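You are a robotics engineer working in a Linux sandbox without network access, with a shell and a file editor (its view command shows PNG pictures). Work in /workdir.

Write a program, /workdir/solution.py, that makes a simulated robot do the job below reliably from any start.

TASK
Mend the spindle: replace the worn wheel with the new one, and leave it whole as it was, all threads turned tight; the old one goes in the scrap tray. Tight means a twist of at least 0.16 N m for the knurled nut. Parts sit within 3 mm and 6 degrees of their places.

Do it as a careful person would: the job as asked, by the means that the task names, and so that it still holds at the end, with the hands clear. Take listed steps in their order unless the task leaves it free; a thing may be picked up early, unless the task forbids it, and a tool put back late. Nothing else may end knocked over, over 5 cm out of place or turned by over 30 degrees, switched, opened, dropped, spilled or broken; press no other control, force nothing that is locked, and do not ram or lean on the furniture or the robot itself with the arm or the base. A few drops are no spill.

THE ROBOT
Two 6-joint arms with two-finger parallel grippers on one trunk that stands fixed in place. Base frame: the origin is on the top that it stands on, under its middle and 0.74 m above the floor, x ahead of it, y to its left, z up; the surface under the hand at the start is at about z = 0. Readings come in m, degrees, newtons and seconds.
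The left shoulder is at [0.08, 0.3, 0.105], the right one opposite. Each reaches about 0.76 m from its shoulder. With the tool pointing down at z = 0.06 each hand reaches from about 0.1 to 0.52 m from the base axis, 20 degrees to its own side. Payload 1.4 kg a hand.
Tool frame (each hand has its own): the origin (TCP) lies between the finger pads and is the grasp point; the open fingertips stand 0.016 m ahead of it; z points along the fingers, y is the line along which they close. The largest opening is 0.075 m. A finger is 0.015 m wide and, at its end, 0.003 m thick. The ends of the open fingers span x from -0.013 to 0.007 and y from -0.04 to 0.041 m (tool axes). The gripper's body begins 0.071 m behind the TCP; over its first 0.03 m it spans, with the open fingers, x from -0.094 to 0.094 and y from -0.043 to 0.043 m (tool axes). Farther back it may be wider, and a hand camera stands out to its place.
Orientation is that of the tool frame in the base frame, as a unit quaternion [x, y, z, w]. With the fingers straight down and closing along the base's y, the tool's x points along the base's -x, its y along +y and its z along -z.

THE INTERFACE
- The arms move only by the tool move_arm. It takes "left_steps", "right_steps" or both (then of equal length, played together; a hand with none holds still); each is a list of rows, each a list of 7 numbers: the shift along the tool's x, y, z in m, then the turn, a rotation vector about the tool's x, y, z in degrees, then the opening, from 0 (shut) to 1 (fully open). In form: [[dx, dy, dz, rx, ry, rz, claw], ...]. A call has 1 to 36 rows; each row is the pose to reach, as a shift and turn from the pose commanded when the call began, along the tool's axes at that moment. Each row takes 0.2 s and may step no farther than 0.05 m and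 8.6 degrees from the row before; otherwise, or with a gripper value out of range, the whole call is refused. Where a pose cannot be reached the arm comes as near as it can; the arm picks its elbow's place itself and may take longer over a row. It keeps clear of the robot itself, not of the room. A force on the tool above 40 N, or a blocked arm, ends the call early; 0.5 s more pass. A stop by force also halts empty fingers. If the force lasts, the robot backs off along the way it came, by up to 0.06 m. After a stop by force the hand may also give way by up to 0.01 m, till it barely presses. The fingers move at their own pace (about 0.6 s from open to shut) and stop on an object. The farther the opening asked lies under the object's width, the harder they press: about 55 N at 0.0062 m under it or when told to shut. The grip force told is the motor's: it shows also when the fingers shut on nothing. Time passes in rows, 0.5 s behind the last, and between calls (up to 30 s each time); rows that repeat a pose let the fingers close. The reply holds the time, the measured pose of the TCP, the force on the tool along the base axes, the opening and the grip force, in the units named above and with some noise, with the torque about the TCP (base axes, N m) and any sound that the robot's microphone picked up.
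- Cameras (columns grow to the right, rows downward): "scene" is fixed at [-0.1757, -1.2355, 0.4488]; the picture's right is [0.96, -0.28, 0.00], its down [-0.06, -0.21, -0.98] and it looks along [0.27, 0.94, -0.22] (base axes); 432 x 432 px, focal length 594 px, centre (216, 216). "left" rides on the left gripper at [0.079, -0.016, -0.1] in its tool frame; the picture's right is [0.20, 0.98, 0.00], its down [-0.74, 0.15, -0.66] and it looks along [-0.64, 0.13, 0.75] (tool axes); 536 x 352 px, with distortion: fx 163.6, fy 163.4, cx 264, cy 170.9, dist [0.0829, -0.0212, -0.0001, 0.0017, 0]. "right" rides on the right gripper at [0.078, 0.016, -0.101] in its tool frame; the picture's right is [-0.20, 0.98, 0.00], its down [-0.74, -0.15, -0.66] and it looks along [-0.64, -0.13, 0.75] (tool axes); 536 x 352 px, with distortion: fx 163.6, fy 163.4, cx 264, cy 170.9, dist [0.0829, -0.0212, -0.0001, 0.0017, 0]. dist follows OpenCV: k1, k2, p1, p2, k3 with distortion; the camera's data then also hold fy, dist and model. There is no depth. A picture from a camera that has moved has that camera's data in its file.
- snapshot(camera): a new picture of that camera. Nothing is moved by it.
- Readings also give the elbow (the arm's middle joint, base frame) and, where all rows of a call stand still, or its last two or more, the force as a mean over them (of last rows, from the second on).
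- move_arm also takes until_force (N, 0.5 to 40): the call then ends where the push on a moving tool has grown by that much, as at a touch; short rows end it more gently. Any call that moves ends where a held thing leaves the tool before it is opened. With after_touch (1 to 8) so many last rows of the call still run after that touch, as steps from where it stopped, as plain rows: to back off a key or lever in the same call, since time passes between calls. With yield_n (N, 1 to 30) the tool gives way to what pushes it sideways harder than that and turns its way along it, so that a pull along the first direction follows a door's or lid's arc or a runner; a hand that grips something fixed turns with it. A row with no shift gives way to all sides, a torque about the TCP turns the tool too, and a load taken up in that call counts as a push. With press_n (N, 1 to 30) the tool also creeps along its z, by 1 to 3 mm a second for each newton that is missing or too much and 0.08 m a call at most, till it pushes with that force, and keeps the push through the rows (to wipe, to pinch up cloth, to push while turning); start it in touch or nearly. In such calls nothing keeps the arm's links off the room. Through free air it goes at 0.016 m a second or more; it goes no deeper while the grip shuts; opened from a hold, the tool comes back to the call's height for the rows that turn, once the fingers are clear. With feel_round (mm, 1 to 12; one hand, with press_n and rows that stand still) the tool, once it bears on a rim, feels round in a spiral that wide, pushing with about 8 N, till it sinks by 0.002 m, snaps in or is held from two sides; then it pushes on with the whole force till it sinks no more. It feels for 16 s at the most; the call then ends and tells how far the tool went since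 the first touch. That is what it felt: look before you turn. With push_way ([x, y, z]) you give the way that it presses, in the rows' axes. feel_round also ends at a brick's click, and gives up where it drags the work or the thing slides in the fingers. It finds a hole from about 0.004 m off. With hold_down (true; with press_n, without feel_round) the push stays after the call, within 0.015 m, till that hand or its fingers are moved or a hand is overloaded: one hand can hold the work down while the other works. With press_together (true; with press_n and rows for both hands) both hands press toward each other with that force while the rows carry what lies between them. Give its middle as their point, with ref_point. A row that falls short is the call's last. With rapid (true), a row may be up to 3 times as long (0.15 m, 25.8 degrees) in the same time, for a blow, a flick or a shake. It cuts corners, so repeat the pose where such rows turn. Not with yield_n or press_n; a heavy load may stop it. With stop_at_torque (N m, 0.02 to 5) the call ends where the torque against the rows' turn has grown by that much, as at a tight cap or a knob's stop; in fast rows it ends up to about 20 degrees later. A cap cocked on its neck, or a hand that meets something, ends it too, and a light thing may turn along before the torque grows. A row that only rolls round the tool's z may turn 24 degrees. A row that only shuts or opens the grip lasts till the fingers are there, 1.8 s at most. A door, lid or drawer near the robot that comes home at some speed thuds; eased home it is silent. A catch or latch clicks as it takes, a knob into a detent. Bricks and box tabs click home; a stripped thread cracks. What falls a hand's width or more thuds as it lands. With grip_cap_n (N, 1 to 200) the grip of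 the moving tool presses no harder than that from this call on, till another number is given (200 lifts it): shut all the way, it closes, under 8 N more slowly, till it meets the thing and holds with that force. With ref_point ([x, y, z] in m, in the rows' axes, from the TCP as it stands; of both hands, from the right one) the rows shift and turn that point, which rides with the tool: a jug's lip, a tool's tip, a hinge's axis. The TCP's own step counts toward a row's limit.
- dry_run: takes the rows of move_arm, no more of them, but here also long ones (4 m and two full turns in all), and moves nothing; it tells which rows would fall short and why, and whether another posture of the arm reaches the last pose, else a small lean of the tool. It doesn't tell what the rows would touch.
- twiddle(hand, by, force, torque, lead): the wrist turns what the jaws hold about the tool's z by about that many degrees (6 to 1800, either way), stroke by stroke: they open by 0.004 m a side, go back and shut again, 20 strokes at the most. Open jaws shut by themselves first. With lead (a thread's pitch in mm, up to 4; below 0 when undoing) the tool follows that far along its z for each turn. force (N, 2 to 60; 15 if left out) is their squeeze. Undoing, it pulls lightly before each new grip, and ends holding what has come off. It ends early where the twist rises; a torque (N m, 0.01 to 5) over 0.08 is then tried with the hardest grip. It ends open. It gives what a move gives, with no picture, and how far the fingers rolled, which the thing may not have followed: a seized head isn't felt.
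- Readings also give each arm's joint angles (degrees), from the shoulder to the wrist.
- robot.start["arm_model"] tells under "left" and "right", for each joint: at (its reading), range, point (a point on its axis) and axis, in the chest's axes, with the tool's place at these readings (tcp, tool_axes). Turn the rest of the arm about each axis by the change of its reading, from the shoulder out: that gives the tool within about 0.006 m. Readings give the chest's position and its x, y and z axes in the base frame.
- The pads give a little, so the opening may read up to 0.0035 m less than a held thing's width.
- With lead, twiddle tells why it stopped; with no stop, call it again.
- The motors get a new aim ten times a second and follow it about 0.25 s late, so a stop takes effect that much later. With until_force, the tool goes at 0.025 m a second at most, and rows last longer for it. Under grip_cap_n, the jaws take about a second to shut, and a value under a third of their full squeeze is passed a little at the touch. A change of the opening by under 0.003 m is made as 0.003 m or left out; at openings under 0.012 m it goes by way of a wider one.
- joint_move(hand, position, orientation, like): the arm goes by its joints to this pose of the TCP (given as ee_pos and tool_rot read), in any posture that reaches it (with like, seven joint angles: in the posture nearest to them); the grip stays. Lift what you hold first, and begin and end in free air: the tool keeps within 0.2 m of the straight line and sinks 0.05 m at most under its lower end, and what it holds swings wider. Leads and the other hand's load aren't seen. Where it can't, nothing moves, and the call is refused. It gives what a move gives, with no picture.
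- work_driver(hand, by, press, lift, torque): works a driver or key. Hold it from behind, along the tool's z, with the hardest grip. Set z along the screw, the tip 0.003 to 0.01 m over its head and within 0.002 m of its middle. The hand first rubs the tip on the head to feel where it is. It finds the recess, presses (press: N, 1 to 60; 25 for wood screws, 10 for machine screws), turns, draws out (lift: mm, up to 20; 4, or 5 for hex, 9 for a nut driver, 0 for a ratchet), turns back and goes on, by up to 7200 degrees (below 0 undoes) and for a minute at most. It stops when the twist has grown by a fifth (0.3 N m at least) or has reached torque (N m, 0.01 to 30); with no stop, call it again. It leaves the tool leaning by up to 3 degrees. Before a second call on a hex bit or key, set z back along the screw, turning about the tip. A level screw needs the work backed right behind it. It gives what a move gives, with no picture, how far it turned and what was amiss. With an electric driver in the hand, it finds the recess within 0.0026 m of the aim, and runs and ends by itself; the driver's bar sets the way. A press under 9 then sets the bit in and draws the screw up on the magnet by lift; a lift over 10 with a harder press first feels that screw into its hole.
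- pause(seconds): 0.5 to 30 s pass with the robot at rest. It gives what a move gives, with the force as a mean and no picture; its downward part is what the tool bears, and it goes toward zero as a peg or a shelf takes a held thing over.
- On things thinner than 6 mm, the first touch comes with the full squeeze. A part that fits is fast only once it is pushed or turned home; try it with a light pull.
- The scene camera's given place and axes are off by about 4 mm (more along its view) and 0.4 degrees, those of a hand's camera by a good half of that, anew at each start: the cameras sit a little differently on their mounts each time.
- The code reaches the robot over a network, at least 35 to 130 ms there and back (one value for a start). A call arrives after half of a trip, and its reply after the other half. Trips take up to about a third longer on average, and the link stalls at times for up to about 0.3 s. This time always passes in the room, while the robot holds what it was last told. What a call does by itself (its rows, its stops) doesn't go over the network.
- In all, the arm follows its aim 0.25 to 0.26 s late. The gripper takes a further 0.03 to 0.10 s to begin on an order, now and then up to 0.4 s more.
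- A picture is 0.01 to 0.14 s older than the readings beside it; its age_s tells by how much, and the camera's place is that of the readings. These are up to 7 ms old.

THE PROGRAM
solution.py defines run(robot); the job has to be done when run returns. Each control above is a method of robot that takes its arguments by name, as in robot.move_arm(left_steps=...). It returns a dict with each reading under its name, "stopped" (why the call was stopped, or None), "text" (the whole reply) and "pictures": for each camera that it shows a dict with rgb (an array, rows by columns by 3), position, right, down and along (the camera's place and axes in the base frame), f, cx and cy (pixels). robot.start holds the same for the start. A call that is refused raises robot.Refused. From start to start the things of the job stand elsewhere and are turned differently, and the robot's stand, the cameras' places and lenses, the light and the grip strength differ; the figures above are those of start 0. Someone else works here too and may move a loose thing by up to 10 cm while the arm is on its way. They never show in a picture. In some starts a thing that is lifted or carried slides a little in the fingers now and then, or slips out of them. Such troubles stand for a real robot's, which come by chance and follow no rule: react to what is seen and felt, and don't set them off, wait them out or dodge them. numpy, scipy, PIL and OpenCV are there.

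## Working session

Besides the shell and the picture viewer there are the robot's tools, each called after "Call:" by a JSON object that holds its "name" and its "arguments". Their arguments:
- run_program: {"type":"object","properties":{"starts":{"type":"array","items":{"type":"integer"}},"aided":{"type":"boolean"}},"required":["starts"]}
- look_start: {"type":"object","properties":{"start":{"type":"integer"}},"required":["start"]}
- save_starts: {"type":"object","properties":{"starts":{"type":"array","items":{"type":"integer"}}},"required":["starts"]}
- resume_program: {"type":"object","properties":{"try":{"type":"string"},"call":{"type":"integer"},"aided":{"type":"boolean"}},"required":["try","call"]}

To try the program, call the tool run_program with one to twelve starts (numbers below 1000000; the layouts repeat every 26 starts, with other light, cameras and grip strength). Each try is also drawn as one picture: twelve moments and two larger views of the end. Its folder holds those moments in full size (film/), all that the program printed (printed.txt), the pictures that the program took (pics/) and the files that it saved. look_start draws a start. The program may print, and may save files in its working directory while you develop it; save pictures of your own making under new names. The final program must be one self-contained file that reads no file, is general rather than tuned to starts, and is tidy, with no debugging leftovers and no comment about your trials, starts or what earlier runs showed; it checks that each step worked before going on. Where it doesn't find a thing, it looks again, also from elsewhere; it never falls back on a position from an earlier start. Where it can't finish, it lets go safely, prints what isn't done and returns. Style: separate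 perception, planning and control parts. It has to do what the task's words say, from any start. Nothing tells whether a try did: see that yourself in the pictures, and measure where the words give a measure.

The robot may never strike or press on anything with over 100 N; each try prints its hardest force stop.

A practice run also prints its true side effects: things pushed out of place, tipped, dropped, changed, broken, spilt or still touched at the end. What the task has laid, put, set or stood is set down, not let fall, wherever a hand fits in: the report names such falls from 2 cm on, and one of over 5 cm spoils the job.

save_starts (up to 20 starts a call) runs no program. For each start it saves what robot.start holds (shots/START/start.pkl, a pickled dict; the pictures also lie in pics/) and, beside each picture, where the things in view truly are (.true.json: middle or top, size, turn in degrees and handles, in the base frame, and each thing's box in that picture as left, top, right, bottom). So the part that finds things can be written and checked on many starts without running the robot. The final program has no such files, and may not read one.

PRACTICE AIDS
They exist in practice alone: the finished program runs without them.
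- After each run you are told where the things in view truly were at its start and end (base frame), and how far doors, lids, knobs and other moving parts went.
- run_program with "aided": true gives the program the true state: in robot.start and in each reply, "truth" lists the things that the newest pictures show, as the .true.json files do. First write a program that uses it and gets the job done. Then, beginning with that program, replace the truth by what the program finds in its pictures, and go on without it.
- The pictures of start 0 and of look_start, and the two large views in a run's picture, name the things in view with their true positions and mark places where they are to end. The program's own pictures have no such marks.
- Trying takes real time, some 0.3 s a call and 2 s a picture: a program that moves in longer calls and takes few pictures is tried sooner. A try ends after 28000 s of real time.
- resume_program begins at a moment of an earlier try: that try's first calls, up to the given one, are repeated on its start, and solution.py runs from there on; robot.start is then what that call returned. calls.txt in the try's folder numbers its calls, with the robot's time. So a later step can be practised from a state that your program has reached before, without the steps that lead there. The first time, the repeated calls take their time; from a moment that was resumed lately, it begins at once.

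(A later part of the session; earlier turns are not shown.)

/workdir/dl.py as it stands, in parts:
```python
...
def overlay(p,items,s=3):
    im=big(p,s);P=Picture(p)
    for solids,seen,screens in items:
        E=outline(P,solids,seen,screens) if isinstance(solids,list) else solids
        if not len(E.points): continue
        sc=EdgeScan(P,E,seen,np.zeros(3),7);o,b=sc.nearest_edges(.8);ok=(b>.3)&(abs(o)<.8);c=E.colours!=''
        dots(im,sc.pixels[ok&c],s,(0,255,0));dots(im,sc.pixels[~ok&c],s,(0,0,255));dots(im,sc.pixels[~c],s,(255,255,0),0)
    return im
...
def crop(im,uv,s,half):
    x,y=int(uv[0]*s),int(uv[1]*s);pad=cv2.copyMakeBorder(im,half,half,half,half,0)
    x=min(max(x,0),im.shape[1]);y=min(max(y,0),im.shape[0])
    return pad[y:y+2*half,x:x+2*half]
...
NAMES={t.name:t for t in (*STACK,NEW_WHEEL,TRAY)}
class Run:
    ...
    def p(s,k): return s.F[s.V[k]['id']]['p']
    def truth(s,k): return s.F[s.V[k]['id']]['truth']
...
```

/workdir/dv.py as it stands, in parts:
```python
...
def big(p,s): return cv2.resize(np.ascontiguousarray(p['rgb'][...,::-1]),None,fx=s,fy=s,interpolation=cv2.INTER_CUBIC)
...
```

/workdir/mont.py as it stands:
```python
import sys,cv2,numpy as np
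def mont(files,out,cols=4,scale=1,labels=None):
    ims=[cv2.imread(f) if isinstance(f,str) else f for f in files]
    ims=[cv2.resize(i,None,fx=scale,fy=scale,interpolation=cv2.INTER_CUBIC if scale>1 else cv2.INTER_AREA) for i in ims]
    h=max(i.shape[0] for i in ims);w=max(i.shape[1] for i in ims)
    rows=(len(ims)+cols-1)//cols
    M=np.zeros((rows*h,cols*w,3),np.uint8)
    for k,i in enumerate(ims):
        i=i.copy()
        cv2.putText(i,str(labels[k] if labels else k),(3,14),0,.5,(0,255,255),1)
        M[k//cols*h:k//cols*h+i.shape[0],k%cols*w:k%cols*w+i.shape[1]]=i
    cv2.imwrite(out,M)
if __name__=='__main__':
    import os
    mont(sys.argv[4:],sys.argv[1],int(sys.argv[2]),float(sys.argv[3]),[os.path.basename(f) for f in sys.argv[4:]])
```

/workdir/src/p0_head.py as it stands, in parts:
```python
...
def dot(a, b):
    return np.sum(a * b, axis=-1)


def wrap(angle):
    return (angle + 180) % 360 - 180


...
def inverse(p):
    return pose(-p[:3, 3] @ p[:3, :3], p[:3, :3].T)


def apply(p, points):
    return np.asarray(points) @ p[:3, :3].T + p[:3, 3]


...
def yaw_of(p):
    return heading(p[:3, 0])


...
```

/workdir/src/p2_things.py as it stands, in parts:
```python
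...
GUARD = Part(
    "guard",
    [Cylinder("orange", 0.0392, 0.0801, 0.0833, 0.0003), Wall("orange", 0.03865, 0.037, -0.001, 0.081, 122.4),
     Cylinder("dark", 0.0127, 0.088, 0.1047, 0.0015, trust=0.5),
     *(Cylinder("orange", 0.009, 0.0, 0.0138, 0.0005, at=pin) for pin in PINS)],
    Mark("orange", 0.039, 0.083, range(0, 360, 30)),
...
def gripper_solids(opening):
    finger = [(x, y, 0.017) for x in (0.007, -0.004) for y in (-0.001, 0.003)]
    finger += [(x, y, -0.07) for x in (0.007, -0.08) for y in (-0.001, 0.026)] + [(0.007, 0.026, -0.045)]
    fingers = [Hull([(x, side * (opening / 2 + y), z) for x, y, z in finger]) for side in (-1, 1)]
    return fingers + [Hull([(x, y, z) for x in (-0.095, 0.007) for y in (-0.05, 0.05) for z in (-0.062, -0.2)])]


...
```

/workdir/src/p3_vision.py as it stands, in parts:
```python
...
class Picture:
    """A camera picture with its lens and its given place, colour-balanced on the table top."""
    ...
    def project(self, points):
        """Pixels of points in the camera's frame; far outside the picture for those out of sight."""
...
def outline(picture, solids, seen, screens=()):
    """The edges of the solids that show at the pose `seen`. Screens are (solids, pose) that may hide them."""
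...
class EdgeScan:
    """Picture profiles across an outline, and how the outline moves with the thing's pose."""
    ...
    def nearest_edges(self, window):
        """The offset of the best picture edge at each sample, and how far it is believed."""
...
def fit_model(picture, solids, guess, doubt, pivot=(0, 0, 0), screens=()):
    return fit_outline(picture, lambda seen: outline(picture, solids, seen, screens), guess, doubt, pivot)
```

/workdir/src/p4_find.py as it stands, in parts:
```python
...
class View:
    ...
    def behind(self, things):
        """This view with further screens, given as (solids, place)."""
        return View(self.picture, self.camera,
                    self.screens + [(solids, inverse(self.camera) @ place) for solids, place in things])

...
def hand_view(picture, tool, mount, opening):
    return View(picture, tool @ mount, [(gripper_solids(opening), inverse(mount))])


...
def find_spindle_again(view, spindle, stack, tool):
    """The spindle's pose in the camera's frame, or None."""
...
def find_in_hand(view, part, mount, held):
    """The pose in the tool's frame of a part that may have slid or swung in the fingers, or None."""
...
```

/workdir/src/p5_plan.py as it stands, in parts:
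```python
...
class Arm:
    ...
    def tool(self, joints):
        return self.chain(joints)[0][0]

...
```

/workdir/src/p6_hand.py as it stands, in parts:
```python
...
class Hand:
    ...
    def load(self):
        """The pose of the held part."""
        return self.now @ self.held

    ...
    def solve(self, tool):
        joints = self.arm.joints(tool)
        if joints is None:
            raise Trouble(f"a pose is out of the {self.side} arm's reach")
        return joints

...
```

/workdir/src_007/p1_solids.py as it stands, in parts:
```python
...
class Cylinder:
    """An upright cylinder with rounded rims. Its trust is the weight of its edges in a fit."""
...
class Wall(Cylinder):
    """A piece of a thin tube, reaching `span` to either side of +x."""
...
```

```bash
cd /workdir && cat src/p8_job.py src/dev.py mk.py dl.py ed.py nv.py
```

```text
class Job:
    """The steps of the repair."""

    STEPS = ((GUARD, "table"), (NUT, "table"), (FLANGE, "table"), (WORN_WHEEL, "tray"),
             (NEW_WHEEL, "spindle"), (FLANGE, "spindle"), (NUT, "spindle"), (GUARD, "spindle"))
    NUT_FREE = NUT.seat + THREAD_LENGTH
    TIGHT = 0.45

    def __init__(self, robot):
        self.bench = Bench()
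        left, right = self.hands = [Hand(robot, side, self.bench) for side in ("left", "right")]
        left.other, right.other = right, left
        self.bench.arms = [left.arm, right.arm]
        self.lookout = Lookout(robot, self.hands, self.bench)
        self.hand = right
        self.to_do = list(self.STEPS)

    def mend(self):
        self.lookout.survey()
        while self.to_do:
            checkpoint(self)  #dbg
            self.bring(*self.to_do[0])
            del self.to_do[0]

    def bring(self, part, goal):
        for attempts_left in reversed(range(6)):
            try:
                note("STEP", part.name, goal)  #dbg
                if self.hand.part is None:
                    self.take(part, goal)
                {"table": self.park, "tray": self.scrap, "spindle": self.mount}[goal]()
                return
            except Trouble as trouble:
                if not attempts_left:
                    raise
                print(f"Trying again: {trouble}.")
                note("TROUBLE", trouble)  #dbg
                self.back_off()

    def back_off(self):
        """Bring the hand straight up out of the work."""
        hand = self.hand
        if hand.part is None and hand.opening == 0:
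            hand.set_opening(hand.width + 0.012)
        lowest = hand.now[2, 3] - 0.02 if hand.part is None else hand.load[2, 3]
        at_spindle = np.linalg.norm((hand.now - self.bench.spindle)[:2, 3]) < 0.05
        lift = (CLEAR if at_spindle else TRAY_HOVER) - lowest
        if lift > 0:
            hand.move(raised(hand.now, lift), 0.04)

    def take(self, part, goal):
        """Take a part off the spindle or up from where it lies."""
        bench = self.bench
        for thing in (TRAY, part) if goal == "tray" else (part,):
            if bench.place_of(thing) is None:
                self.lookout.seek(thing)
        on_spindle = part.name in bench.stack
        tool = self.reach(part, goal)
        hand, place = self.hand, bench.place_of(part)
        if part is NUT and on_spindle:
            self.unscrew()
            hand.held = inverse(grasp_on(NUT, 0, NUT.tilts[0]))
        else:
            hand.settle(tool)
            hand.grip(part)
            yaw = yaw_of(place) if part is GUARD else yaw_of(tool) + 180
            hand.held = inverse(tool) @ standing(place[:3, 3], yaw, place[2, 3])
        hand.part = part
        bench.forget(part)
        hand.move(raised(hand.now, (CLEAR if on_spindle else place[2, 3] + HOVER) - hand.load[2, 3]), 0.04)
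        self.lookout.look(hand)
        note("  took", hand.side, hand.width, fmt(hand.held), tru(part.name))  #dbg

    def reach(self, part, goal):
        """Bring the open fingers round a part; gives the tool's pose for the grip."""
        def shift():
            if part.name in self.bench.stack:
                self.lookout.look_at_spindle(hand)
                return np.zeros(3)
            return (self.lookout.look_at(hand, part) - place)[:3, 3]

        for _ in range(3):
            place, plan = self.bench.place_of(part), plan_grasp(self.hands, self.bench, part, goal)
            if plan is None:
                raise Trouble(f"no hand gets at the {part.name}")
            hand, tool = plan
            self.hand = hand
            hand.other.rest()
            hand.opening = part.gap
            hand.travel(raised(tool, max(HOVER, CLEAR + 0.02 - tool[2, 3] if part.name in self.bench.stack else 0)))
            moved = shift()
            if np.linalg.norm(moved) > 0.006:
                continue
            if not hand.move(pose(moved) @ tool, until_force=GENTLE):
                hand.barred.append(hand.solve(tool))
                break
            moved = shift()
            if np.linalg.norm(moved) < 0.012:
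                return pose(moved) @ tool
            self.back_off()
        raise Trouble(f"the fingers did not get round the {part.name}")

    def park(self):
        hand = self.hand
        for _ in range(3):
            spot = plan_landing(hand, parking_spots(hand, self.bench, hand.part), HOVER)
            if spot is None:
                break
            hand.travel(raised(spot, HOVER) @ inverse(hand.held))
            taken = covered_table(self.lookout.look(hand), around(spot[:3, 3], hand.part.radius + 0.012))
            note("  park", fmt(spot), taken.sum())  #dbg
            if taken.sum() < 4:
                return self.set_down(spot, HOVER)
            self.bench.bare &= ~taken
        raise Trouble(f"there is no free spot for the {hand.part.name}")

    def scrap(self):
        hand, bench = self.hand, self.bench
        for _ in range(3):
            if bench.place_of(TRAY) is None:
                self.lookout.seek(TRAY)
                hand.other.rest()
            tray = bench.place_of(TRAY)
            spot = plan_landing(hand, tray_spots(tray), TRAY_HOVER, skip=[TRAY.name])
            if spot is None:
                break
            hand.travel(raised(spot, TRAY_HOVER) @ inverse(hand.held))
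            moved = (self.lookout.look_at(hand, TRAY) - tray)[:3, 3]
            if np.linalg.norm(moved) < 0.025:
                if not lies_in_tray(bench, self.set_down(pose(moved) @ spot, TRAY_HOVER)):
                    raise Trouble("the worn wheel is not in the tray")
                return
        self.park()
        raise Trouble("this hand does not get to the tray")

    def set_down(self, spot, rise):
        """Stand the held part on a spot; gives where it is seen afterwards."""
        hand, part = self.hand, self.hand.part
        hand.touch_down(spot @ inverse(hand.held))
        self.bench.loose[part.name] = (part, standing(hand.load[:3, 3], yaw_of(hand.load), spot[2, 3]))
        hand.let_go()
        hand.move(raised(hand.now, rise))
        return self.lookout.look_at(hand, part)

    def mount(self):
        """Put the held part on its seat on the spindle."""
        hand, part = self.hand, self.hand.part
        seat = plan_landing(hand, [raised(self.bench.spindle, part.seat)], CLEAR - part.seat, part is not GUARD)
        if seat is None or not self.thread_on(raised(seat, -part.seat)):
            self.back_off()
            self.park()
            raise Trouble(f"the {part.name} did not go on the spindle")
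        self.bench.stack[part.name] = (part, hand.load[2, 3])
        if part is NUT:
            self.screw_down()
        else:
            hand.let_go()
        hand.move(raised(hand.now, max(0.025, CLEAR + 0.015 - hand.now[2, 3])))
        if self.lookout.height_on_spindle(hand, part) > part.seat + 0.002:
            raise Trouble(f"the {part.name} is not down on its seat")
        self.bench.stack[part.name] = (part, part.seat)

    def thread_on(self, axis):
        """Lead the held part down over the shaft or the pins as far as it slides. False if it won't go."""
        hand, part = self.hand, self.hand.part
        bottom = self.NUT_FREE if part is NUT else part.seat

        def tool_at(height, aside=(0, 0)):
            return axis @ pose((*aside, height)) @ inverse(hand.held)

        hand.travel(tool_at(CLEAR + 0.004))
        self.lookout.look_at_spindle(hand)
        for aside in ((0, 0), (0.002, 0), (-0.002, 0), (0, 0.002), (0, -0.002)):
            hand.move(tool_at(part.entry + 0.012, aside), 0.04)
            for height in (0.008, 0.005, 0.004, 0.003, 0.003):
                self.lookout.look_at_spindle(hand)
                miss = inverse(axis) @ hand.load
                if height < 0.005 and np.linalg.norm(miss[:2, 3] - aside) < 0.0008 and apart(miss, pose())[1] < 1.2:
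                    break
                hand.creep(tool_at(part.entry + height, aside))
            for depth in (0.0, 0.004, 0.008):
                hand.creep(tool_at(part.entry - depth, aside))
                note("  in", depth, fmt(inverse(axis) @ hand.load), hand.reply[hand.side + "_wrist_force"])  #dbg
            if hand.load[2, 3] < part.entry - 0.004:
                break
            self.lookout.look_at_spindle(hand)  #dbg
        else:
            return False
        for push in (0.004, 0.006, 0.01):
            hand.move(tool_at(bottom - push), 0.025, until_force=GENTLE)
            note("  push", push, fmt(inverse(axis) @ hand.load), hand.reply[hand.side + "_wrist_force"])  #dbg
            self.lookout.look_at_spindle(hand)
            if hand.load[2, 3] < bottom + 0.0025:
                hand.move(tool_at(hand.load[2, 3] - 0.002), rest=0)
                return True
        return False

    def swing(self, yaw, height, step=7.5, **options):
        """Turn the hand about the shaft, as for a nut with its foot at that height. False if it stopped short."""
        hand, grasp = self.hand, grasp_on(NUT, 0, NUT.tilts[0])
        turned = wrap(yaw - 180 - yaw_of(hand.now))
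        yaws = np.linspace(yaw - turned, yaw, int(abs(turned) / step) + 2)[1:]
        return hand.follow([hand.solve(standing(self.bench.spindle[:3, 3], y, height) @ grasp) for y in yaws], **options)

    def stroke_ends(self):
        yaws = stroke_yaws(self.hand, self.bench)
        if len(yaws) < 5:
            raise Trouble("there is no room to turn the nut")
        return yaws[0], yaws[-1], (yaws[-1] - yaws[0]) / 360 * PITCH

    def unscrew(self):
        """Undo the nut stroke by stroke, until it comes up at a light pull."""
        hand, (low, high, lead) = self.hand, self.stroke_ends()
        height = self.bench.stack[NUT.name][1]
        for stroke in range(int(2 * THREAD_LENGTH / lead)):
            self.swing(low, height, rest=1)
            if stroke % 4 == 0:
                height = self.lookout.height_on_spindle(hand, NUT)
            hand.grip(NUT)
            height = min(height + lead, self.NUT_FREE)
            self.swing(high, height)
            if height > self.NUT_FREE - 0.0013:
                before = hand.now[2, 3]
                self.swing(high, height + 0.008, rest=1)
                note("  pull", stroke, round(hand.now[2, 3] - before, 4))  #dbg
                if hand.now[2, 3] - before > 0.0045:
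                    return
                self.swing(high, height)
            hand.set_opening(NUT.gap)
        raise Trouble("the nut did not come off")

    def screw_down(self):
        """Run the held nut down its thread and turn it tight."""
        hand, (low, high, lead) = self.hand, self.stroke_ends()
        hand.part, height = None, self.NUT_FREE
        for stroke in range(int(2 * THREAD_LENGTH / lead)):
            press = 0.003 if height > self.NUT_FREE - 0.002 else 0.0
            ran_free = self.swing(low, height - lead - press, stop_at_torque=0.2)
            note("  stroke", stroke, ran_free, round(height, 4), hand.width, hand.reply[hand.side + "_wrist_force"], hand.reply[hand.side + "_wrist_torque"])  #dbg
            hand.set_opening(NUT.gap)
            height = max(height - lead, NUT.seat)
            self.swing(high, height, rest=1)
            if stroke % 3 == 0 or not ran_free:
                height = self.lookout.height_on_spindle(hand, NUT)
            if not ran_free and height < NUT.seat + 0.002 and self.tighten(height):
                return
            hand.grip(NUT, 15)
        raise Trouble("the nut did not get tight")

    def tighten(self, height):
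        """Turn the nut on in small steps until it resists enough. False if it keeps turning."""
        hand = self.hand
        start, idle = yaw_of(hand.now) + 180, hand.twist
        hand.grip(NUT)
        for turned in np.arange(1.5, 50, 1.5):
            self.swing(start - turned, height)
            note("  tighten", turned, round(wrap(start - 180 - yaw_of(hand.now)), 1), idle, hand.reply[hand.side + "_wrist_force"], hand.reply[hand.side + "_wrist_torque"])  #dbg
            if hand.twist > self.TIGHT:
                hand.set_opening(NUT.gap)
                return True
        return False

    def withdraw(self):
        """Put down what is still held and take the hands out of the way."""
        steps = [self.back_off, self.park] if self.hand.part is not None else []
        steps += [self.back_off] if self.bench.spindle is not None else []
        for step in steps + [self.hand.rest, self.hand.other.rest]:
            try:
                step()
            except (Trouble, self.hand.robot.Refused) as trouble:
                print(f"While withdrawing: {trouble}.")


def run(robot):
    job = Job(robot)
    try:
        job.mend()
        print("The new wheel is on, the nut is tight, the guard is back and the worn wheel lies in the scrap tray.")
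    except (Trouble, robot.Refused) as trouble:
        print(f"Stopped: {trouble}.")
        print("Not done: " + ", ".join(f"{part.name} to the {goal}" for part, goal in job.to_do) + ".")
    job.withdraw()
import pickle as _pk, time as _tm, traceback as _tb
np.set_printoptions(precision=4, suppress=True, linewidth=200, legacy="1.25")
_LOG, _TXT, _FITS, _ST = [], [], [], {"n": 0, "t": 0, "truth": {}}
def note(*a): _TXT.append(f"[{_ST['n']} {_ST['t']:.0f}s] " + " ".join(str(x) for x in a))
def fmt(T): return f"{(T[:3,3]*1e3).round(1)} z{np.degrees(T[:2,2]).round(1)} yaw {heading(T[:3,0]):.1f}"
def tru(n):
    t = _ST["truth"].get({"guard": "wheel guard", "nut": "knurled nut", "flange": "wheel flange", "tray": "scrap tray"}.get(n, n))
    return f"T{t['centre'][:2]} foot {t['foot_top_z'][0]} yaw {t['yaw']:.0f} tilt {t['tilt']}" if t else ""
_CK = {}
def checkpoint(j):
    b = j.bench
    _CK[_ST["n"]] = _pk.dumps(dict(start={k: v for k, v in j.hand.robot.start.items() if k not in ("pictures", "truth")}, todo=len(j.to_do), hand=j.hand.side, spindle=b.spindle, leaflets=b.leaflets, bare=b.bare, stack={k: v[1] for k, v in b.stack.items()}, loose={k: v[1] for k, v in b.loose.items()},
        hands=[dict({k: v for k, v in h.__dict__.items() if k not in ("robot", "bench", "told", "arm", "other", "part", "reply")}, base=h.arm.base, part=h.part and h.part.name, reply={k: v for k, v in h.reply.items() if k not in ("pictures", "truth")}) for h in j.hands]))
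def restore(robot, blob):
    import base64, zlib
    d = _pk.loads(zlib.decompress(base64.b64decode(blob))); N = {t.name: t for t in (*STACK, NEW_WHEEL, TRAY)}
    pic = dict(rgb=np.zeros((4, 4, 3)), f=1, cx=0, cy=0, right=EX, down=EY, along=EZ, position=EX)
    robot.start = dict(d["start"], pictures=dict(left=pic, right=pic)); j = Job(robot); b = j.bench
    b.spindle, b.leaflets, b.bare = d["spindle"], d["leaflets"], d["bare"]; b.stack = {k: (N[k], v) for k, v in d["stack"].items()}; b.loose = {k: (N[k], v) for k, v in d["loose"].items()}
    for h, s in zip(j.hands, d["hands"]):
        h.arm.base = s.pop("base"); h.__dict__.update(s); h.part = N.get(s["part"])
        if h.side == d["hand"]: j.hand = h
    j.to_do = j.to_do[len(j.to_do) - d["todo"]:]; j.lookout.survey = lambda: None
    return j
_STD = {h+k for h in ('left_','right_') for k in ('ee_pos','tool_rot','wrist_force','wrist_torque','width','gripper_force','joint angles','elbow','mean force')} | {'text','clock','truth','pictures','chest position','chest axes','stopped','taken','stops so far',"left joints allow a turn about the tool's z of","right joints allow a turn about the tool's z of"}
class _Rec:
    def __init__(s, r):
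        s._r = r; s.start = r.start; s.Refused = r.Refused; s._see(r.start); _LOG.append(dict(n=0, name="start", kw={}, r=r.start))
    def _see(s, r):
        for t in r.get("truth", []): _ST["truth"][t["name"]] = t
        for c, p in r.get("pictures", {}).items(): p["id"] = (_ST["n"], c)
    def __getattr__(s, name):
        def call(**kw):
            r = getattr(s._r, name)(**kw); _ST["n"] += 1; _ST["t"] = r.get("clock", _ST["t"]); s._see(r)
            _LOG.append(dict(n=_ST["n"], name=name, kw=kw, r=r))
            ex = [l for l in r["text"].split("\n") if l.split(":")[0] not in _STD]
            if ex: note("EXTRA", ex)
            return r
        return call
_pi = Picture.__init__
def _pinit(s, d): _pi(s, d); s.id = d.get("id")
Picture.__init__ = _pinit
_VIEWS = []
_hl = Hand.look
def _hlook(h):
    v = _hl(h); b = h.bench
    _VIEWS.append(dict(id=v.picture.id, camera=v.camera, mount=h.mount, width=h.width, part=h.part and h.part.name, held=h.held, spindle=b.spindle, leaflets=b.leaflets, stack={k: x[1] for k, x in b.stack.items()}, loose={k: x[1] for k, x in b.loose.items()}))
    return v
Hand.look = _hlook
_run = run
def run(robot):
    t0 = _tm.time()
    try: _run(_Rec(robot))
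    except Exception:
        note(_tb.format_exc()); print(_tb.format_exc()[-400:])
    finally:
        note("real", round(_tm.time() - t0))
        open("notes.txt", "w").write("\n".join(_TXT) + "\n"); _pk.dump(dict(log=_LOG, views=_VIEWS, ck=_CK), open("log.pkl", "wb"))
"""mk.py dev | final | resume RUN START CALL [extra.py]"""
import sys,glob,pickle,base64,zlib
src=''.join(open(f).read() for f in sorted(glob.glob('/workdir/src/p*.py')))
m=sys.argv[1]
if m=='final': out=''.join(l for l in src.splitlines(True) if not l.rstrip().endswith('#dbg'))
else:
    out=src
    if m=='resume':
        ck=pickle.load(open(glob.glob(f'/workdir/runs/{int(sys.argv[2]):03d}_start{sys.argv[3]}/log.pkl')[0],'rb'))['ck'];print(list(ck))
        out+=f'_BLOB = {base64.b64encode(zlib.compress(ck[int(sys.argv[4])]))!r}\n_Job = Job\n_run0 = run\ndef run(robot):\n    global Job\n    j = restore(robot, _BLOB); Job = lambda r: j\n    _run0(robot)\n'
    for f in sys.argv[2:]:
        if f.endswith('.py'): out+=open(f).read()
    out+=open('/workdir/src/dev.py').read()
compile(out,'s','exec');open('/workdir/solution.py','w').write(out);print(len(out.splitlines()),'lines')
"""offline helpers for new-format logs"""
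import numpy as np, cv2, pickle, glob, time, sys
from mont import mont
from dv import big, dots, start, truth
np.set_printoptions(precision=4, suppress=True, linewidth=200)
for f in sorted(glob.glob('/workdir/src/p*.py')): exec(open(f).read())
def log(n, s): return pickle.load(open(f'/workdir/runs/{n:03d}_start{s}/log.pkl','rb'))
def frames(L):
    st={};out={}
    for e in L['log']:
        st.update({k:v for k,v in e['r'].items() if k not in('pictures','truth')})
        for c,p in e['r'].get('pictures',{}).items(): out[e['n'],c]=dict(p=p,c=c,w=st.get(c+'_width'),st=dict(st),truth={t['name']:t for t in e['r'].get('truth',[])})
    return out
def deser(ss):
    out=[]
    for n,d in ss:
        o=globals()[n].__new__(globals()[n]);o.__dict__.update(d);out.append(o)
    return out
def overlay(p,items,s=3):
    im=big(p,s);P=Picture(p)
    for solids,seen,screens in items:
        E=outline(P,solids,seen,screens) if isinstance(solids,list) else solids
        if not len(E.points): continue
        sc=EdgeScan(P,E,seen,np.zeros(3),7);o,b=sc.nearest_edges(.8);ok=(b>.3)&(abs(o)<.8);c=E.colours!=''
        dots(im,sc.pixels[ok&c],s,(0,255,0));dots(im,sc.pixels[~ok&c],s,(0,0,255));dots(im,sc.pixels[~c],s,(255,255,0),0)
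    return im
def fmt(T): return f"{(T[:3,3]*1e3).round(1)} z{np.degrees(T[:2,2]).round(1)} yaw {heading(T[:3,0]):.1f}"
def crop(im,uv,s,half):
    x,y=int(uv[0]*s),int(uv[1]*s);pad=cv2.copyMakeBorder(im,half,half,half,half,0)
    x=min(max(x,0),im.shape[1]);y=min(max(y,0),im.shape[0])
    return pad[y:y+2*half,x:x+2*half]
VERB=[0]
def note(*a):
    if VERB[0]: print(*a)
def tru(n): return ''
def turn_onto(a, b):
    axis = np.cross(a, b)
    return unit(axis) * np.degrees(np.arctan2(np.linalg.norm(axis), a @ b))
NAMES={t.name:t for t in (*STACK,NEW_WHEEL,TRAY)}
class Run:
    def __init__(s,n,st):
        s.L=log(n,st);s.F=frames(s.L);s.V={v['id'][0]:v for v in s.L['views']}
    def p(s,k): return s.F[s.V[k]['id']]['p']
    def truth(s,k): return s.F[s.V[k]['id']]['truth']
    def view(s,k):
        v=s.V[k];return hand_view(Picture(s.p(k)),v['camera']@inverse(v['mount']),v['mount'],v['width'])
    def bench(s,k):
        v=s.V[k];b=Bench();b.spindle=v['spindle'];b.leaflets=v['leaflets'];b.stack={n:(NAMES[n],h) for n,h in v['stack'].items()};b.loose={n:(NAMES[n],h) for n,h in v['loose'].items()};return b
def sub(f,a,b):
    f='/workdir/src/'+[x for x in __import__('os').listdir('/workdir/src') if x.startswith(f)][0]
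    s=open(f).read();assert s.count(a)==1,(f,a,s.count(a));open(f,'w').write(s.replace(a,b))
"""compact notes: nv.py RUN START [from-regex [to-regex]]"""
import sys,re,glob
t=open(f'/workdir/runs/{int(sys.argv[1]):03d}_start{sys.argv[2]}/notes.txt').read().splitlines()
a=sys.argv[3] if len(sys.argv)>3 else '';b=sys.argv[4] if len(sys.argv)>4 else 'zzzz'
on=False;last=None;out=''
for l in t:
    if not on and re.search(a,l): on=True
    elif on and re.search(b,l): break
    if not on or 'route' in l or "['stops so far" in l: continue
    m=re.match(r'\[(\d+) (\d+)s\]\s*(.*)',l)
    if not m: out+='\n'+l;continue
    x=re.sub(r'\s+',' ',m[3]).replace('[ ','[').replace(' ]',']').replace('z[0. 0.] ','')
    x=re.sub(r'^fix (\[.*?\]) \[.*?\]',r'fix\1',x);x=re.sub(r' yaw -?1(80|79)\.\d','',x).replace('in hand ','ih').replace('spindle ','sp ').replace(' yaw ',' y').replace(' tilt ',' t').replace(' foot ',' f')
    out+=(' | ' if m[1]==last else f'\n{m[1]} ')+x[:230];last=m[1]
print(out)
```

```bash
cd /workdir && cat a7.py a2.py && ls runs && OMP_NUM_THREADS=1 python3 a7.py 9 11 2>&1 | tail -30
```

```text
import re,glob,sys,numpy as np
np.set_printoptions(precision=1,suppress=True,linewidth=200,sign=' ',floatmode='fixed')
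for f in sorted(sum([glob.glob(f'runs/{int(n):03d}_*/notes.txt') for n in sys.argv[1:]],[])):
    D={};part=None;sp=None
    for l in open(f):
        if m:=re.search(r'\] spindle .* T\[(.*?), (.*?)\] foot 0.064',l): sp=np.array([float(m[1]),float(m[2])])
        if m:=re.search(r'STEP (.*) \w+$',l): part=m[1]
        if m:=re.search(r'took (\w)',l): side=m[1]
        if m:=re.search(r'load \[(.*?)\] z\[(.*?)\] yaw (\S+) held.*T\[(.*?), (.*?)\] foot (\S+) yaw (\S+) tilt (\S+)',l):
            p=np.array(m[1].split(),float);z=np.array(m[2].split(),float);h={'guard':52,'nut':6.5,'flange':7}.get(part,16)
            if p[2]<(86 if part=='guard' else 138): continue
            c=p[:2]+np.radians(z)*h;t=(np.array([float(m[4]),float(m[5])])-sp)*1e3
            D.setdefault(part[:2]+side,[]).append([*(c-t),p[2]-float(m[6])*1e3,(float(m[3])-float(m[7])-90) if part=='guard' else float(m[8])-np.hypot(*z)])
    print(f[5:16],' '.join(f'{k}{np.mean(v,0)}' for k,v in D.items()))
from dl import *
ims=[]
for n,s,ks in eval(sys.argv[1]):
  R=Run(n,s)
  for k in ks:
    v=R.view(k);V=R.V[k];P=NAMES[V['part']];g=inverse(V['mount'])@V['held'];seen=find_in_hand(v,P,V['mount'],V['held']);seen=None if seen is None else inverse(V['mount'])@seen
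    if seen is None: seen=g;print('none')
    uv=v.picture.project(apply(seen,[0,0,P.height/2]));z=6 if P.radius<.02 else 3 if P.radius<.03 else 1.5
    print(k,fmt(V['mount']@seen))
    ims.append(np.vstack([crop(big(R.p(k),z),uv,z,150),crop(overlay(R.p(k),[(P.solids,seen,v.screens)],z),uv,z,150)]))
cv2.imwrite('v/a.png',np.hstack(ims))
003_start1
004_start1
005_start1
006_start0
006_start16
006_start25
006_start7
007_start1
007_start13
007_start20
007_start6
008_start1
008_start13
008_start20
008_start3
009_start1
009_start13
009_start20
009_start3
010_start13
011_start0
011_start11
011_start16
011_start19
011_start2
011_start25
011_start4
011_start6
009_start1/ ner[ 0.1 -0.8  0.8 -0.2] flr[-1.8 -1.6  4.9 -2.1] nur[ 0.2  0.5  1.0  1.5] gur[ 0.1 -0.5  1.8 -0.8]
009_start13 ner[ 0.6 -0.0  0.8 -0.1] flr[ 1.3  0.4 -0.2  0.4] nur[ 0.5  0.4  0.6  1.3] gur[ 0.3 -0.3  0.5 -0.5]
009_start20 ner[-0.3 -0.7  0.8 -0.3] flr[ 0.8  0.3  0.3  0.0] nur[ 0.0 -0.2  0.8  0.9] gur[ 0.3 -0.8  1.1 -0.8]
009_start3/ ner[ 0.4 -0.0  0.3 -0.1] flr[ 1.0  0.4 -0.2  0.4] nur[ 1.3  0.4  0.1  2.4] gur[ 0.2 -0.2  0.8 -0.7]
011_start0/ ner[ 0.0 -0.1  1.3 -0.1] flr[ 0.6  0.2 -0.1  0.3] nur[ 0.1 -0.2  0.7  0.7] gur[-0.1 -0.5  1.9 -0.8]
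011_start11 ner[-0.1 -0.0  1.0  0.1] flr[ 0.6  0.1 -0.1 -0.1] nur[ 0.3 -0.1  0.7  1.2] gur[ 0.4 -0.4  1.7 -0.3]
011_start16 
011_start19 nel[ 0.1 -0.3  0.8  0.2] flr[-0.6 -0.2  1.5 -0.7] nur[ 0.8  1.4 -0.6  1.0] gur[-0.2  0.4  1.3 -1.3]
011_start2/ ner[-0.3  0.2  0.0  0.1] flr[ 0.5  0.4  0.4 -0.7] nur[ 0.8  0.5  0.3  1.6] gur[ 0.4  0.5  1.1 -0.6]
011_start25 ner[ 0.4  0.4  0.4 -0.3] fll[ 0.1 -0.1  0.7  0.3] nul[ 0.7 -1.1 -0.3  1.8] gul[ 0.1 -0.2  1.2  0.7]
011_start4/ ner[ 0.1 -0.6  0.8 -0.6] flr[ 1.1  0.4 -0.2  0.5] nur[ 0.5  0.3  0.8  1.4] gur[ 0.4 -0.4  1.8 -0.5]
011_start6/ ner[ 0.2 -0.4  0.8 -0.2] fll[-0.0  0.5  1.3  0.1] nul[ 1.4 -1.5 -0.4  3.2]
```

```bash
cd /workdir && cat > g1.py <<'E'
from dl import *
out=[]
for n,s in [(9,1),(9,13),(9,20),(9,3),(11,0),(11,11),(11,19),(11,2),(11,25),(11,4),(11,6),(11,16)]:
    R=Run(n,s)
    ks=[k for k,V in R.V.items() if V['part']=='guard']
    sel=[ks[0]]+([ks[len(ks)//2]] if len(ks)>6 else [])
    for k in sel:
        V=R.V[k];out.append(dict(kind='held',p=R.p(k),side=V['id'][1],seen=inverse(V['mount'])@V['held'],mount=V['mount'],width=V['width'],tag=(n,s,k)))
    for k,V in R.V.items():
        if V['part'] is None and 'guard' in V['loose']:
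            seen=inverse(V['camera'])@V['loose']['guard']
            if np.linalg.norm((V['camera']@inverse(V['mount'])-V['loose']['guard'])[:2,3])<0.02:
                out.append(dict(kind='loose',p=R.p(k),side=V['id'][1],seen=seen,mount=V['mount'],width=V['width'],tag=(n,s,k)))
pickle.dump(out,open('gv.pkl','wb'))
print([(o['kind'][0],o['side'][0],o['tag']) for o in out])
E
OMP_NUM_THREADS=1 python3 g1.py
cat > g2.py <<'E'
from dl import *
G=pickle.load(open('gv.pkl','rb'))
ims=[]
for i in eval(sys.argv[1]):
    o=G[i];P=Picture(o['p']);sc=[(gripper_solids(o['width']),inverse(o['mount']))]
    f=fit_model(P,GUARD.solids,o['seen'],[.003]*3+[3]*3,(0,0,.08),sc);f=fit_model(P,GUARD.solids,f.seen,[.003]*3+[3]*3,(0,0,.08),sc)
    print(o['tag'],f.support,f.count)
    uv=P.project(apply(f.seen,[0,0,.065]));z=5
    ims.append(np.hstack([crop(big(o['p'],z),uv,z,380),crop(overlay(o['p'],[(GUARD.solids,f.seen,sc)],z),uv,z,380)]))
cv2.imwrite('v/a.png',np.vstack(ims))
E
```

```text
[('h', 'r', (9, 1, 33)), ('h', 'r', (9, 1, 407)), ('l', 'r', (9, 1, 45)), ('l', 'r', (9, 1, 382)), ('l', 'r', (9, 1, 384)), ('h', 'r', (9, 13, 35)), ('h', 'r', (9, 13, 393)), ('l', 'r', (9, 13, 46)), ('l', 'r', (9, 13, 380)), ('l', 'r', (9, 13, 382)), ('h', 'r', (9, 20, 36)), ('h', 'r', (9, 20, 386)), ('l', 'r', (9, 20, 47)), ('l', 'r', (9, 20, 373)), ('l', 'r', (9, 20, 375)), ('h', 'r', (9, 3, 34)), ('h', 'r', (9, 3, 386)), ('l', 'r', (9, 3, 45)), ('l', 'r', (9, 3, 373)), ('l', 'r', (9, 3, 375)), ('h', 'r', (11, 0, 33)), ('h', 'r', (11, 0, 428)), ('l', 'r', (11, 0, 43)), ('l', 'r', (11, 0, 393)), ('l', 'r', (11, 0, 395)), ('l', 'r', (11, 0, 397)), ('l', 'r', (11, 0, 414)), ('l', 'r', (11, 0, 416)), ('l', 'r', (11, 0, 418)), ('h', 'r', (11, 11, 34)), ('h', 'r', (11, 11, 377)), ('l', 'r', (11, 11, 45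)), ('l', 'r', (11, 11, 363)), ('l', 'r', (11, 11, 365)), ('h', 'r', (11, 19, 33)), ('h', 'r', (11, 19, 622)), ('l', 'r', (11, 19, 45)), ('l', 'r', (11, 19, 375)), ('l', 'r', (11, 19, 377)), ('l', 'r', (11, 19, 462)), ('l', 'r', (11, 19, 464)), ('l', 'r', (11, 19, 466)), ('l', 'r', (11, 19, 557)), ('l', 'r', (11, 19, 559)), ('l', 'r', (11, 19, 561)), ('l', 'r', (11, 19, 642)), ('l', 'r', (11, 19, 644)), ('l', 'r', (11, 19, 646)), ('l', 'r', (11, 19, 738)), ('l', 'r', (11, 19, 739)), ('l', 'r', (11, 19, 741)), ('l', 'r', (11, 19, 829)), ('l', 'r', (11, 19, 831)), ('l', 'r', (11, 19, 833)), ('h', 'r', (11, 2, 35)), ('h', 'r', (11, 2, 398)), ('l', 'r', (11, 2, 46)), ('l', 'r', (11, 2, 386)), ('l', 'r', (11, 2, 388)), ('h', 'l', (11, 25, 34)), ('h', 'l', (11, 25, 374)), ('l', 'l', (11, 25, 45)), ('l', 'l', (11, 25, 360)), ('l', 'l', (11, 25, 362)), ('h', 'r', (11, 4, 33)), ('h', 'r', (11, 4, 379)), ('l', 'r', (11, 4, 44)), ('l', 'r', (11, 4, 365)), ('l', 'r', (11, 4, 367)), ('h', 'l', (11, 6, 34)), ('l', 'l', (11, 6, 46)), ('l', 'l', (11, 6, 368)), ('h', 'r', (11, 16, 35))]
```

```bash
cd /workdir && OMP_NUM_THREADS=1 python3 g2.py "[1,60]"
```

```text
(9, 1, 407) 0.6659959758551308 171
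(11, 25, 374) 0.7565922920892495 192
```

View /workdir/v/a.png

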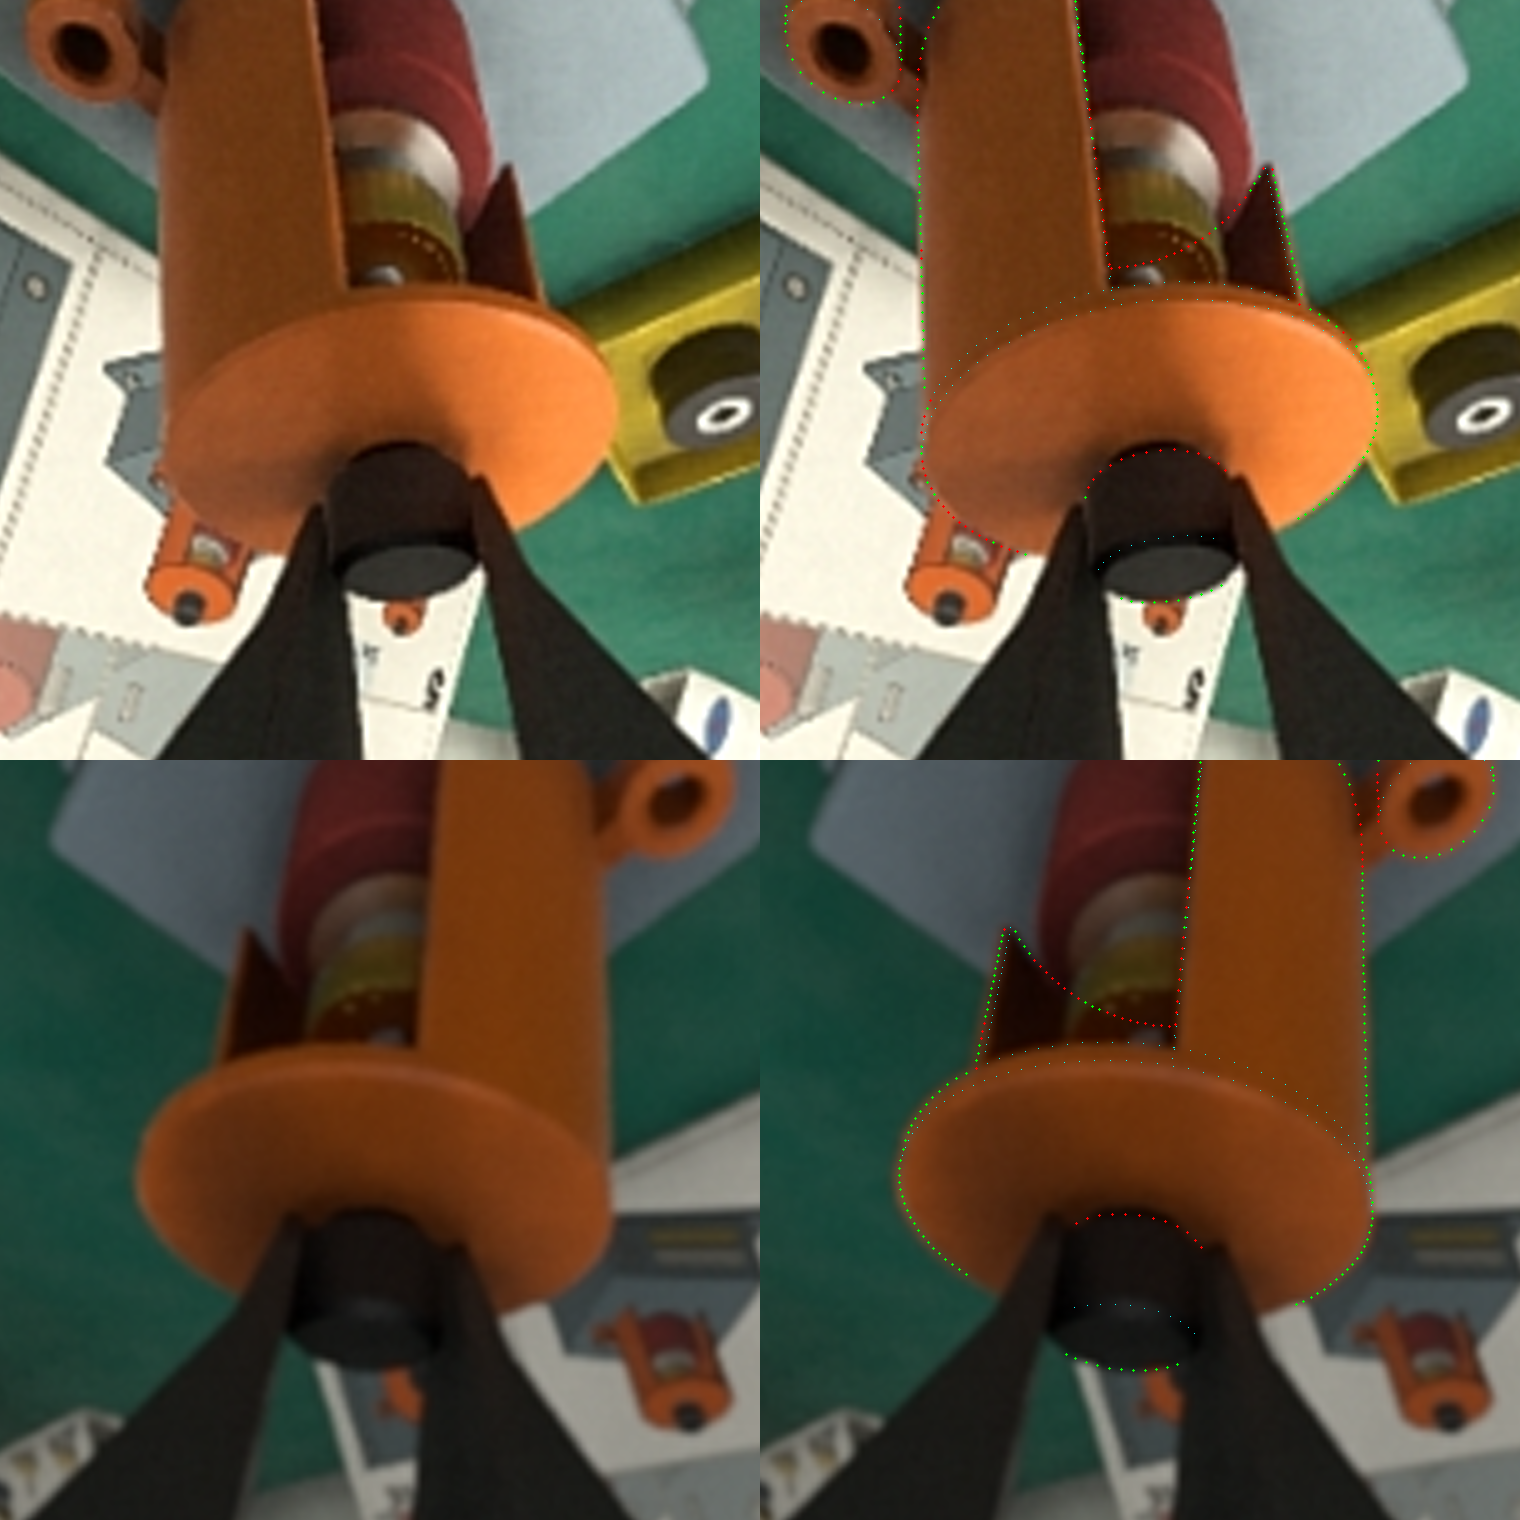

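```bash
cd /workdir && cat > g3.py <<'E'
from dl import *
G=pickle.load(open('gv.pkl','rb'))
G=[o for o in G if o['tag'][:2]!=(11,19) or o['tag'][2]<400 or o['kind']=='held']
th=dict(lr=39.2,ll=80.1,lh=83.3,wr=38.65,wb=37,wl=-1,span=122.4,kr=12.7,kl=87,kh=104.7,px=16.3,py=50,ur=9,uh=13.8,ul=0,hr=4.8)
def model(t):
    t={k:v/1e3 for k,v in t.items()};pins=((t['px'],t['py']),(t['px'],-t['py']))
    return [Cylinder("orange",t['lr'],t['ll'],t['lh'],.0003),Wall("orange",t['wr'],t['wb'],t['wl'],.081,t['span']*1e3),Cylinder("dark",t['kr'],t['kl'],t['kh'],.0015,trust=.5),
      *(Cylinder("orange",t['ur'],t['ul'],t['uh'],.0005,at=p,trust=2) for p in pins),*(Cylinder("orange",t['hr'],t['uh'],t['uh']+.0001,at=p,trust=6) for p in pins)]
fix=sys.argv[1].split(',') if len(sys.argv)>1 else []
for a in fix:
    if '=' in a: th[a.split('=')[0]]=float(a.split('=')[1])
fix=[a.split('=')[0] for a in fix]
keys=[k for k in th if k not in fix];th0=dict(th)
for o in G: o['P']=Picture(o['p']);o['sc']=[(gripper_solids(o['width']),inverse(o['mount']))]
piv=np.array([0,0,.05])
for it in range(4):
    H=np.eye(len(keys))/1.5**2;g=np.array([th0[k]-th[k] for k in keys])/1.5**2;S=[]
    for o in G:
        P=o['P'];f=fit_model(P,model(th),o['seen'],[.003]*3+[3]*3,piv,o['sc']);o['seen']=f.seen;S.append(f.support)
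        if f.support<.55: continue
        E=outline(P,model(th),f.seen,o['sc']);sc=EdgeScan(P,E,f.seen,piv,7);off,b=sc.nearest_edges(1.2)
        w=b*E.weights/(1+(off/.6)**2)/.6**2;J=[]
        for k in keys:
            E2=outline(P,model(dict(th,**{k:th[k]+1e-6})),f.seen,o['sc'])
            J.append(dot((E2.points-E.points)/1e-6,sc.jacobian[:,:3]) if len(E2.points)==len(E.points) else 0*off)
        J=np.clip(np.array(J).T,-5,5);A=sc.jacobian;Wa=A.T*w;Hi=np.linalg.inv(Wa@A)
        Jr=J-A@Hi@Wa@J;H+=(Jr.T*w)@Jr;g+=(Jr.T*w)@off
    d=np.linalg.solve(H,g);sd=np.sqrt(np.diag(np.linalg.inv(H)))
    for k,x in zip(keys,d): th[k]+=x
    print(round(np.mean(S),3),{k:round(v,2) for k,v in th.items()})
print(dict(zip(keys,sd.round(2))))
E
OMP_NUM_THREADS=1 timeout 550 python3 g3.py lr=39.2,lh=83.3 2>&1 | sed 's/np.float64//g'
```

```text
0.755 {'lr': 39.2, 'll': (80.14), 'lh': 83.3, 'wr': (38.81), 'wb': (36.82), 'wl': (-1.07), 'span': (121.86), 'kr': (12.63), 'kl': (87.96), 'kh': (104.68), 'px': (16.95), 'py': (49.78), 'ur': (9.03), 'uh': (13.24), 'ul': (-0.45), 'hr': (4.78)}
0.766 {'lr': 39.2, 'll': (80.15), 'lh': 83.3, 'wr': (38.88), 'wb': (36.7), 'wl': (-1.04), 'span': (121.56), 'kr': (12.6), 'kl': (88.06), 'kh': (104.68), 'px': (17.25), 'py': (49.69), 'ur': (9.05), 'uh': (13.02), 'ul': (-0.64), 'hr': (4.75)}
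0.768 {'lr': 39.2, 'll': (80.17), 'lh': 83.3, 'wr': (38.91), 'wb': (36.62), 'wl': (-0.99), 'span': (121.36), 'kr': (12.59), 'kl': (88.08), 'kh': (104.68), 'px': (17.43), 'py': (49.64), 'ur': (9.06), 'uh': (12.91), 'ul': (-0.71), 'hr': (4.73)}
0.768 {'lr': 39.2, 'll': (80.17), 'lh': 83.3, 'wr': (38.93), 'wb': (36.57), 'wl': (-0.96), 'span': (121.2), 'kr': (12.59), 'kl': (88.07), 'kh': (104.69), 'px': (17.56), 'py': (49.61), 'ur': (9.06), 'uh': (12.87), 'ul': (-0.73), 'hr': (4.71)}
{'ll': (0.05), 'wr': (0.02), 'wb': (0.04), 'wl': (0.11), 'span': (0.06), 'kr': (0.05), 'kl': (0.12), 'kh': (0.05), 'px': (0.1), 'py': (0.05), 'ur': (0.02), 'uh': (0.14), 'ul': (0.16), 'hr': (0.02)}
```

```bash
cd /workdir && sed -i 's/^th=dict.*/th=dict(lr=39.2,ll=81.1,lh=84.2,wr=38.95,wb=36.3,wl=0,span=120.5,kr=12.6,kl=89,kh=105.6,px=18,py=49.5,ur=9.05,uh=13.8,ul=0,hr=4.7)/; s/t\[.wl.\],.081/t["wl"],.082/' g3.py && sed -i 's/for it in range(4)/for it in range(6)/' g3.py && OMP_NUM_THREADS=1 timeout 550 python3 g3.py lr=39.2,lh=84.2 2>&1 | sed 's/np.float64//g' | tail -3
cat > g4.py <<'E'
from dl import *
# offline: held pose relative to the spindle against the truth
part=NAMES[sys.argv[1]];tn={"guard": "wheel guard", "nut": "knurled nut", "flange": "wheel flange"}.get(part.name,part.name)
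import os
fn=f'hv_{part.name[:3]}.pkl'
if not os.path.exists(fn):
    D=[]
    for n,s in [(9,1),(9,13),(9,20),(9,3),(11,0),(11,11),(11,19),(11,2),(11,25),(11,4),(11,6)]:
        R=Run(n,s);sp=next(np.array(f['truth']['wheel guard']['centre'][:2]) for f in R.F.values() if 'wheel guard' in f['truth']);d=[]
        for k,V in R.V.items():
            if V['part']!=part.name or k<150 or tn not in R.truth(k): continue
            t=R.truth(k)[tn]
            if np.linalg.norm(np.array(t['centre'][:2])-sp)>.02 or t['foot_top_z'][0]<part.entry+.002: continue
            d.append(dict(V=V,p=R.p(k),t=t,sp=sp,k=k))
        D.append(((n,s),d[:4]))
    pickle.dump(D,open(fn,'wb'))
A=[]
for tag,d in pickle.load(open(fn,'rb')):
    r=[]
    for o in d:
        V=o['V'];tool=V['camera']@inverse(V['mount']);v=hand_view(Picture(o['p']),tool,V['mount'],V['width'])
        held=V['held']
        for _ in range(3): 
            h=find_in_hand(v,part,V['mount'],held);held=held if h is None else h
        v=v.behind([(part.solids,tool@held)])
        seen=find_spindle_again(v,V['spindle'],[(NAMES[n],h) for n,h in V['stack'].items()],tool)
        if seen is None: continue
        L=inverse(seen)@inverse(V['mount'])@held;c=apply(L,[0,0,part.height/2]);t=o['t']
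        r.append([*((c[:2]-(np.array(t['centre'][:2])-o['sp']))*1e3),(c[2]-t['centre'][2])*1e3,wrap(yaw_of(L)-t['yaw']-90) if part is GUARD else 0,*np.degrees(L[:2,2]),t['tilt']])
    if r: print(tag,V['id'][1][0],np.mean(r,0).round(1),np.std(r,0)[:4].round(1));A.append(np.mean(r,0)*([1,-1,1,-1,1,-1,1] if V['id'][1]=='left' else 1))
print(np.mean(A,0).round(2),np.std(A,0).round(2))
E
OMP_NUM_THREADS=1 python3 g4.py guard
```

```text
0.77 {'lr': 39.2, 'll': (81.07), 'lh': 84.2, 'wr': (38.97), 'wb': (36.45), 'wl': (0.03), 'span': (120.9), 'kr': (12.58), 'kl': (88.99), 'kh': (105.6), 'px': (17.82), 'py': (49.54), 'ur': (9.08), 'uh': (13.67), 'ul': (0.1), 'hr': (4.68)}
0.771 {'lr': 39.2, 'll': (81.07), 'lh': 84.2, 'wr': (38.97), 'wb': (36.46), 'wl': (0.03), 'span': (120.92), 'kr': (12.58), 'kl': (88.99), 'kh': (105.6), 'px': (17.8), 'py': (49.55), 'ur': (9.08), 'uh': (13.66), 'ul': (0.1), 'hr': (4.68)}
{'ll': (0.05), 'wr': (0.02), 'wb': (0.04), 'wl': (0.11), 'span': (0.06), 'kr': (0.05), 'kl': (0.12), 'kh': (0.05), 'px': (0.1), 'py': (0.05), 'ur': (0.02), 'uh': (0.14), 'ul': (0.16), 'hr': (0.02)}
(9, 1) r [-0.  -0.3  1.1 -1.   0.1  0.3  0.5] [0.2 0.5 0.4 0.1]
(9, 13) r [ 0.2 -0.2 -0.1 -0.5  0.1  0.4  0.8] [0.2 0.3 0.3 0.4]
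(9, 20) r [ 0.3 -0.8  0.4 -0.7  0.2  0.1  0.5] [0.4 0.2 0.4 0.2]
(9, 3) r [ 0.1 -0.2 -0.3 -0.8  0.3  0.3  1.3] [0.4 0.2 0.2 0.1]
(11, 0) r [ 0.  -0.2  0.4 -0.9  0.4  0.4  1. ] [0.4 0.  0.1 0.1]
(11, 11) r [ 0.6 -0.5  0.3 -0.5  0.2  0.7  1. ] [0.1 0.5 0.3 0.1]
(11, 19) r [-0.5  0.7  0.6 -1.5 -0.1  0.5  1. ] [0.1 0.5 0.4 0.5]
(11, 2) r [ 0.5  0.5  0.3 -0.6  0.5  0.7  1. ] [0.4 0.3 0.3 0.4]
(11, 25) l [ 0.1 -0.4 -0.1  0.7  0.5 -0.6  1. ] [0.2 0.3 0.3 0.1]
(11, 4) r [ 0.5 -0.5  0.1 -0.5  0.6  0.5  1. ] [0.4 0.3 0.1 0.1]
[ 0.18 -0.11  0.27 -0.77  0.28  0.44  0.91] [0.3  0.45 0.38 0.3  0.23 0.17 0.24]
```

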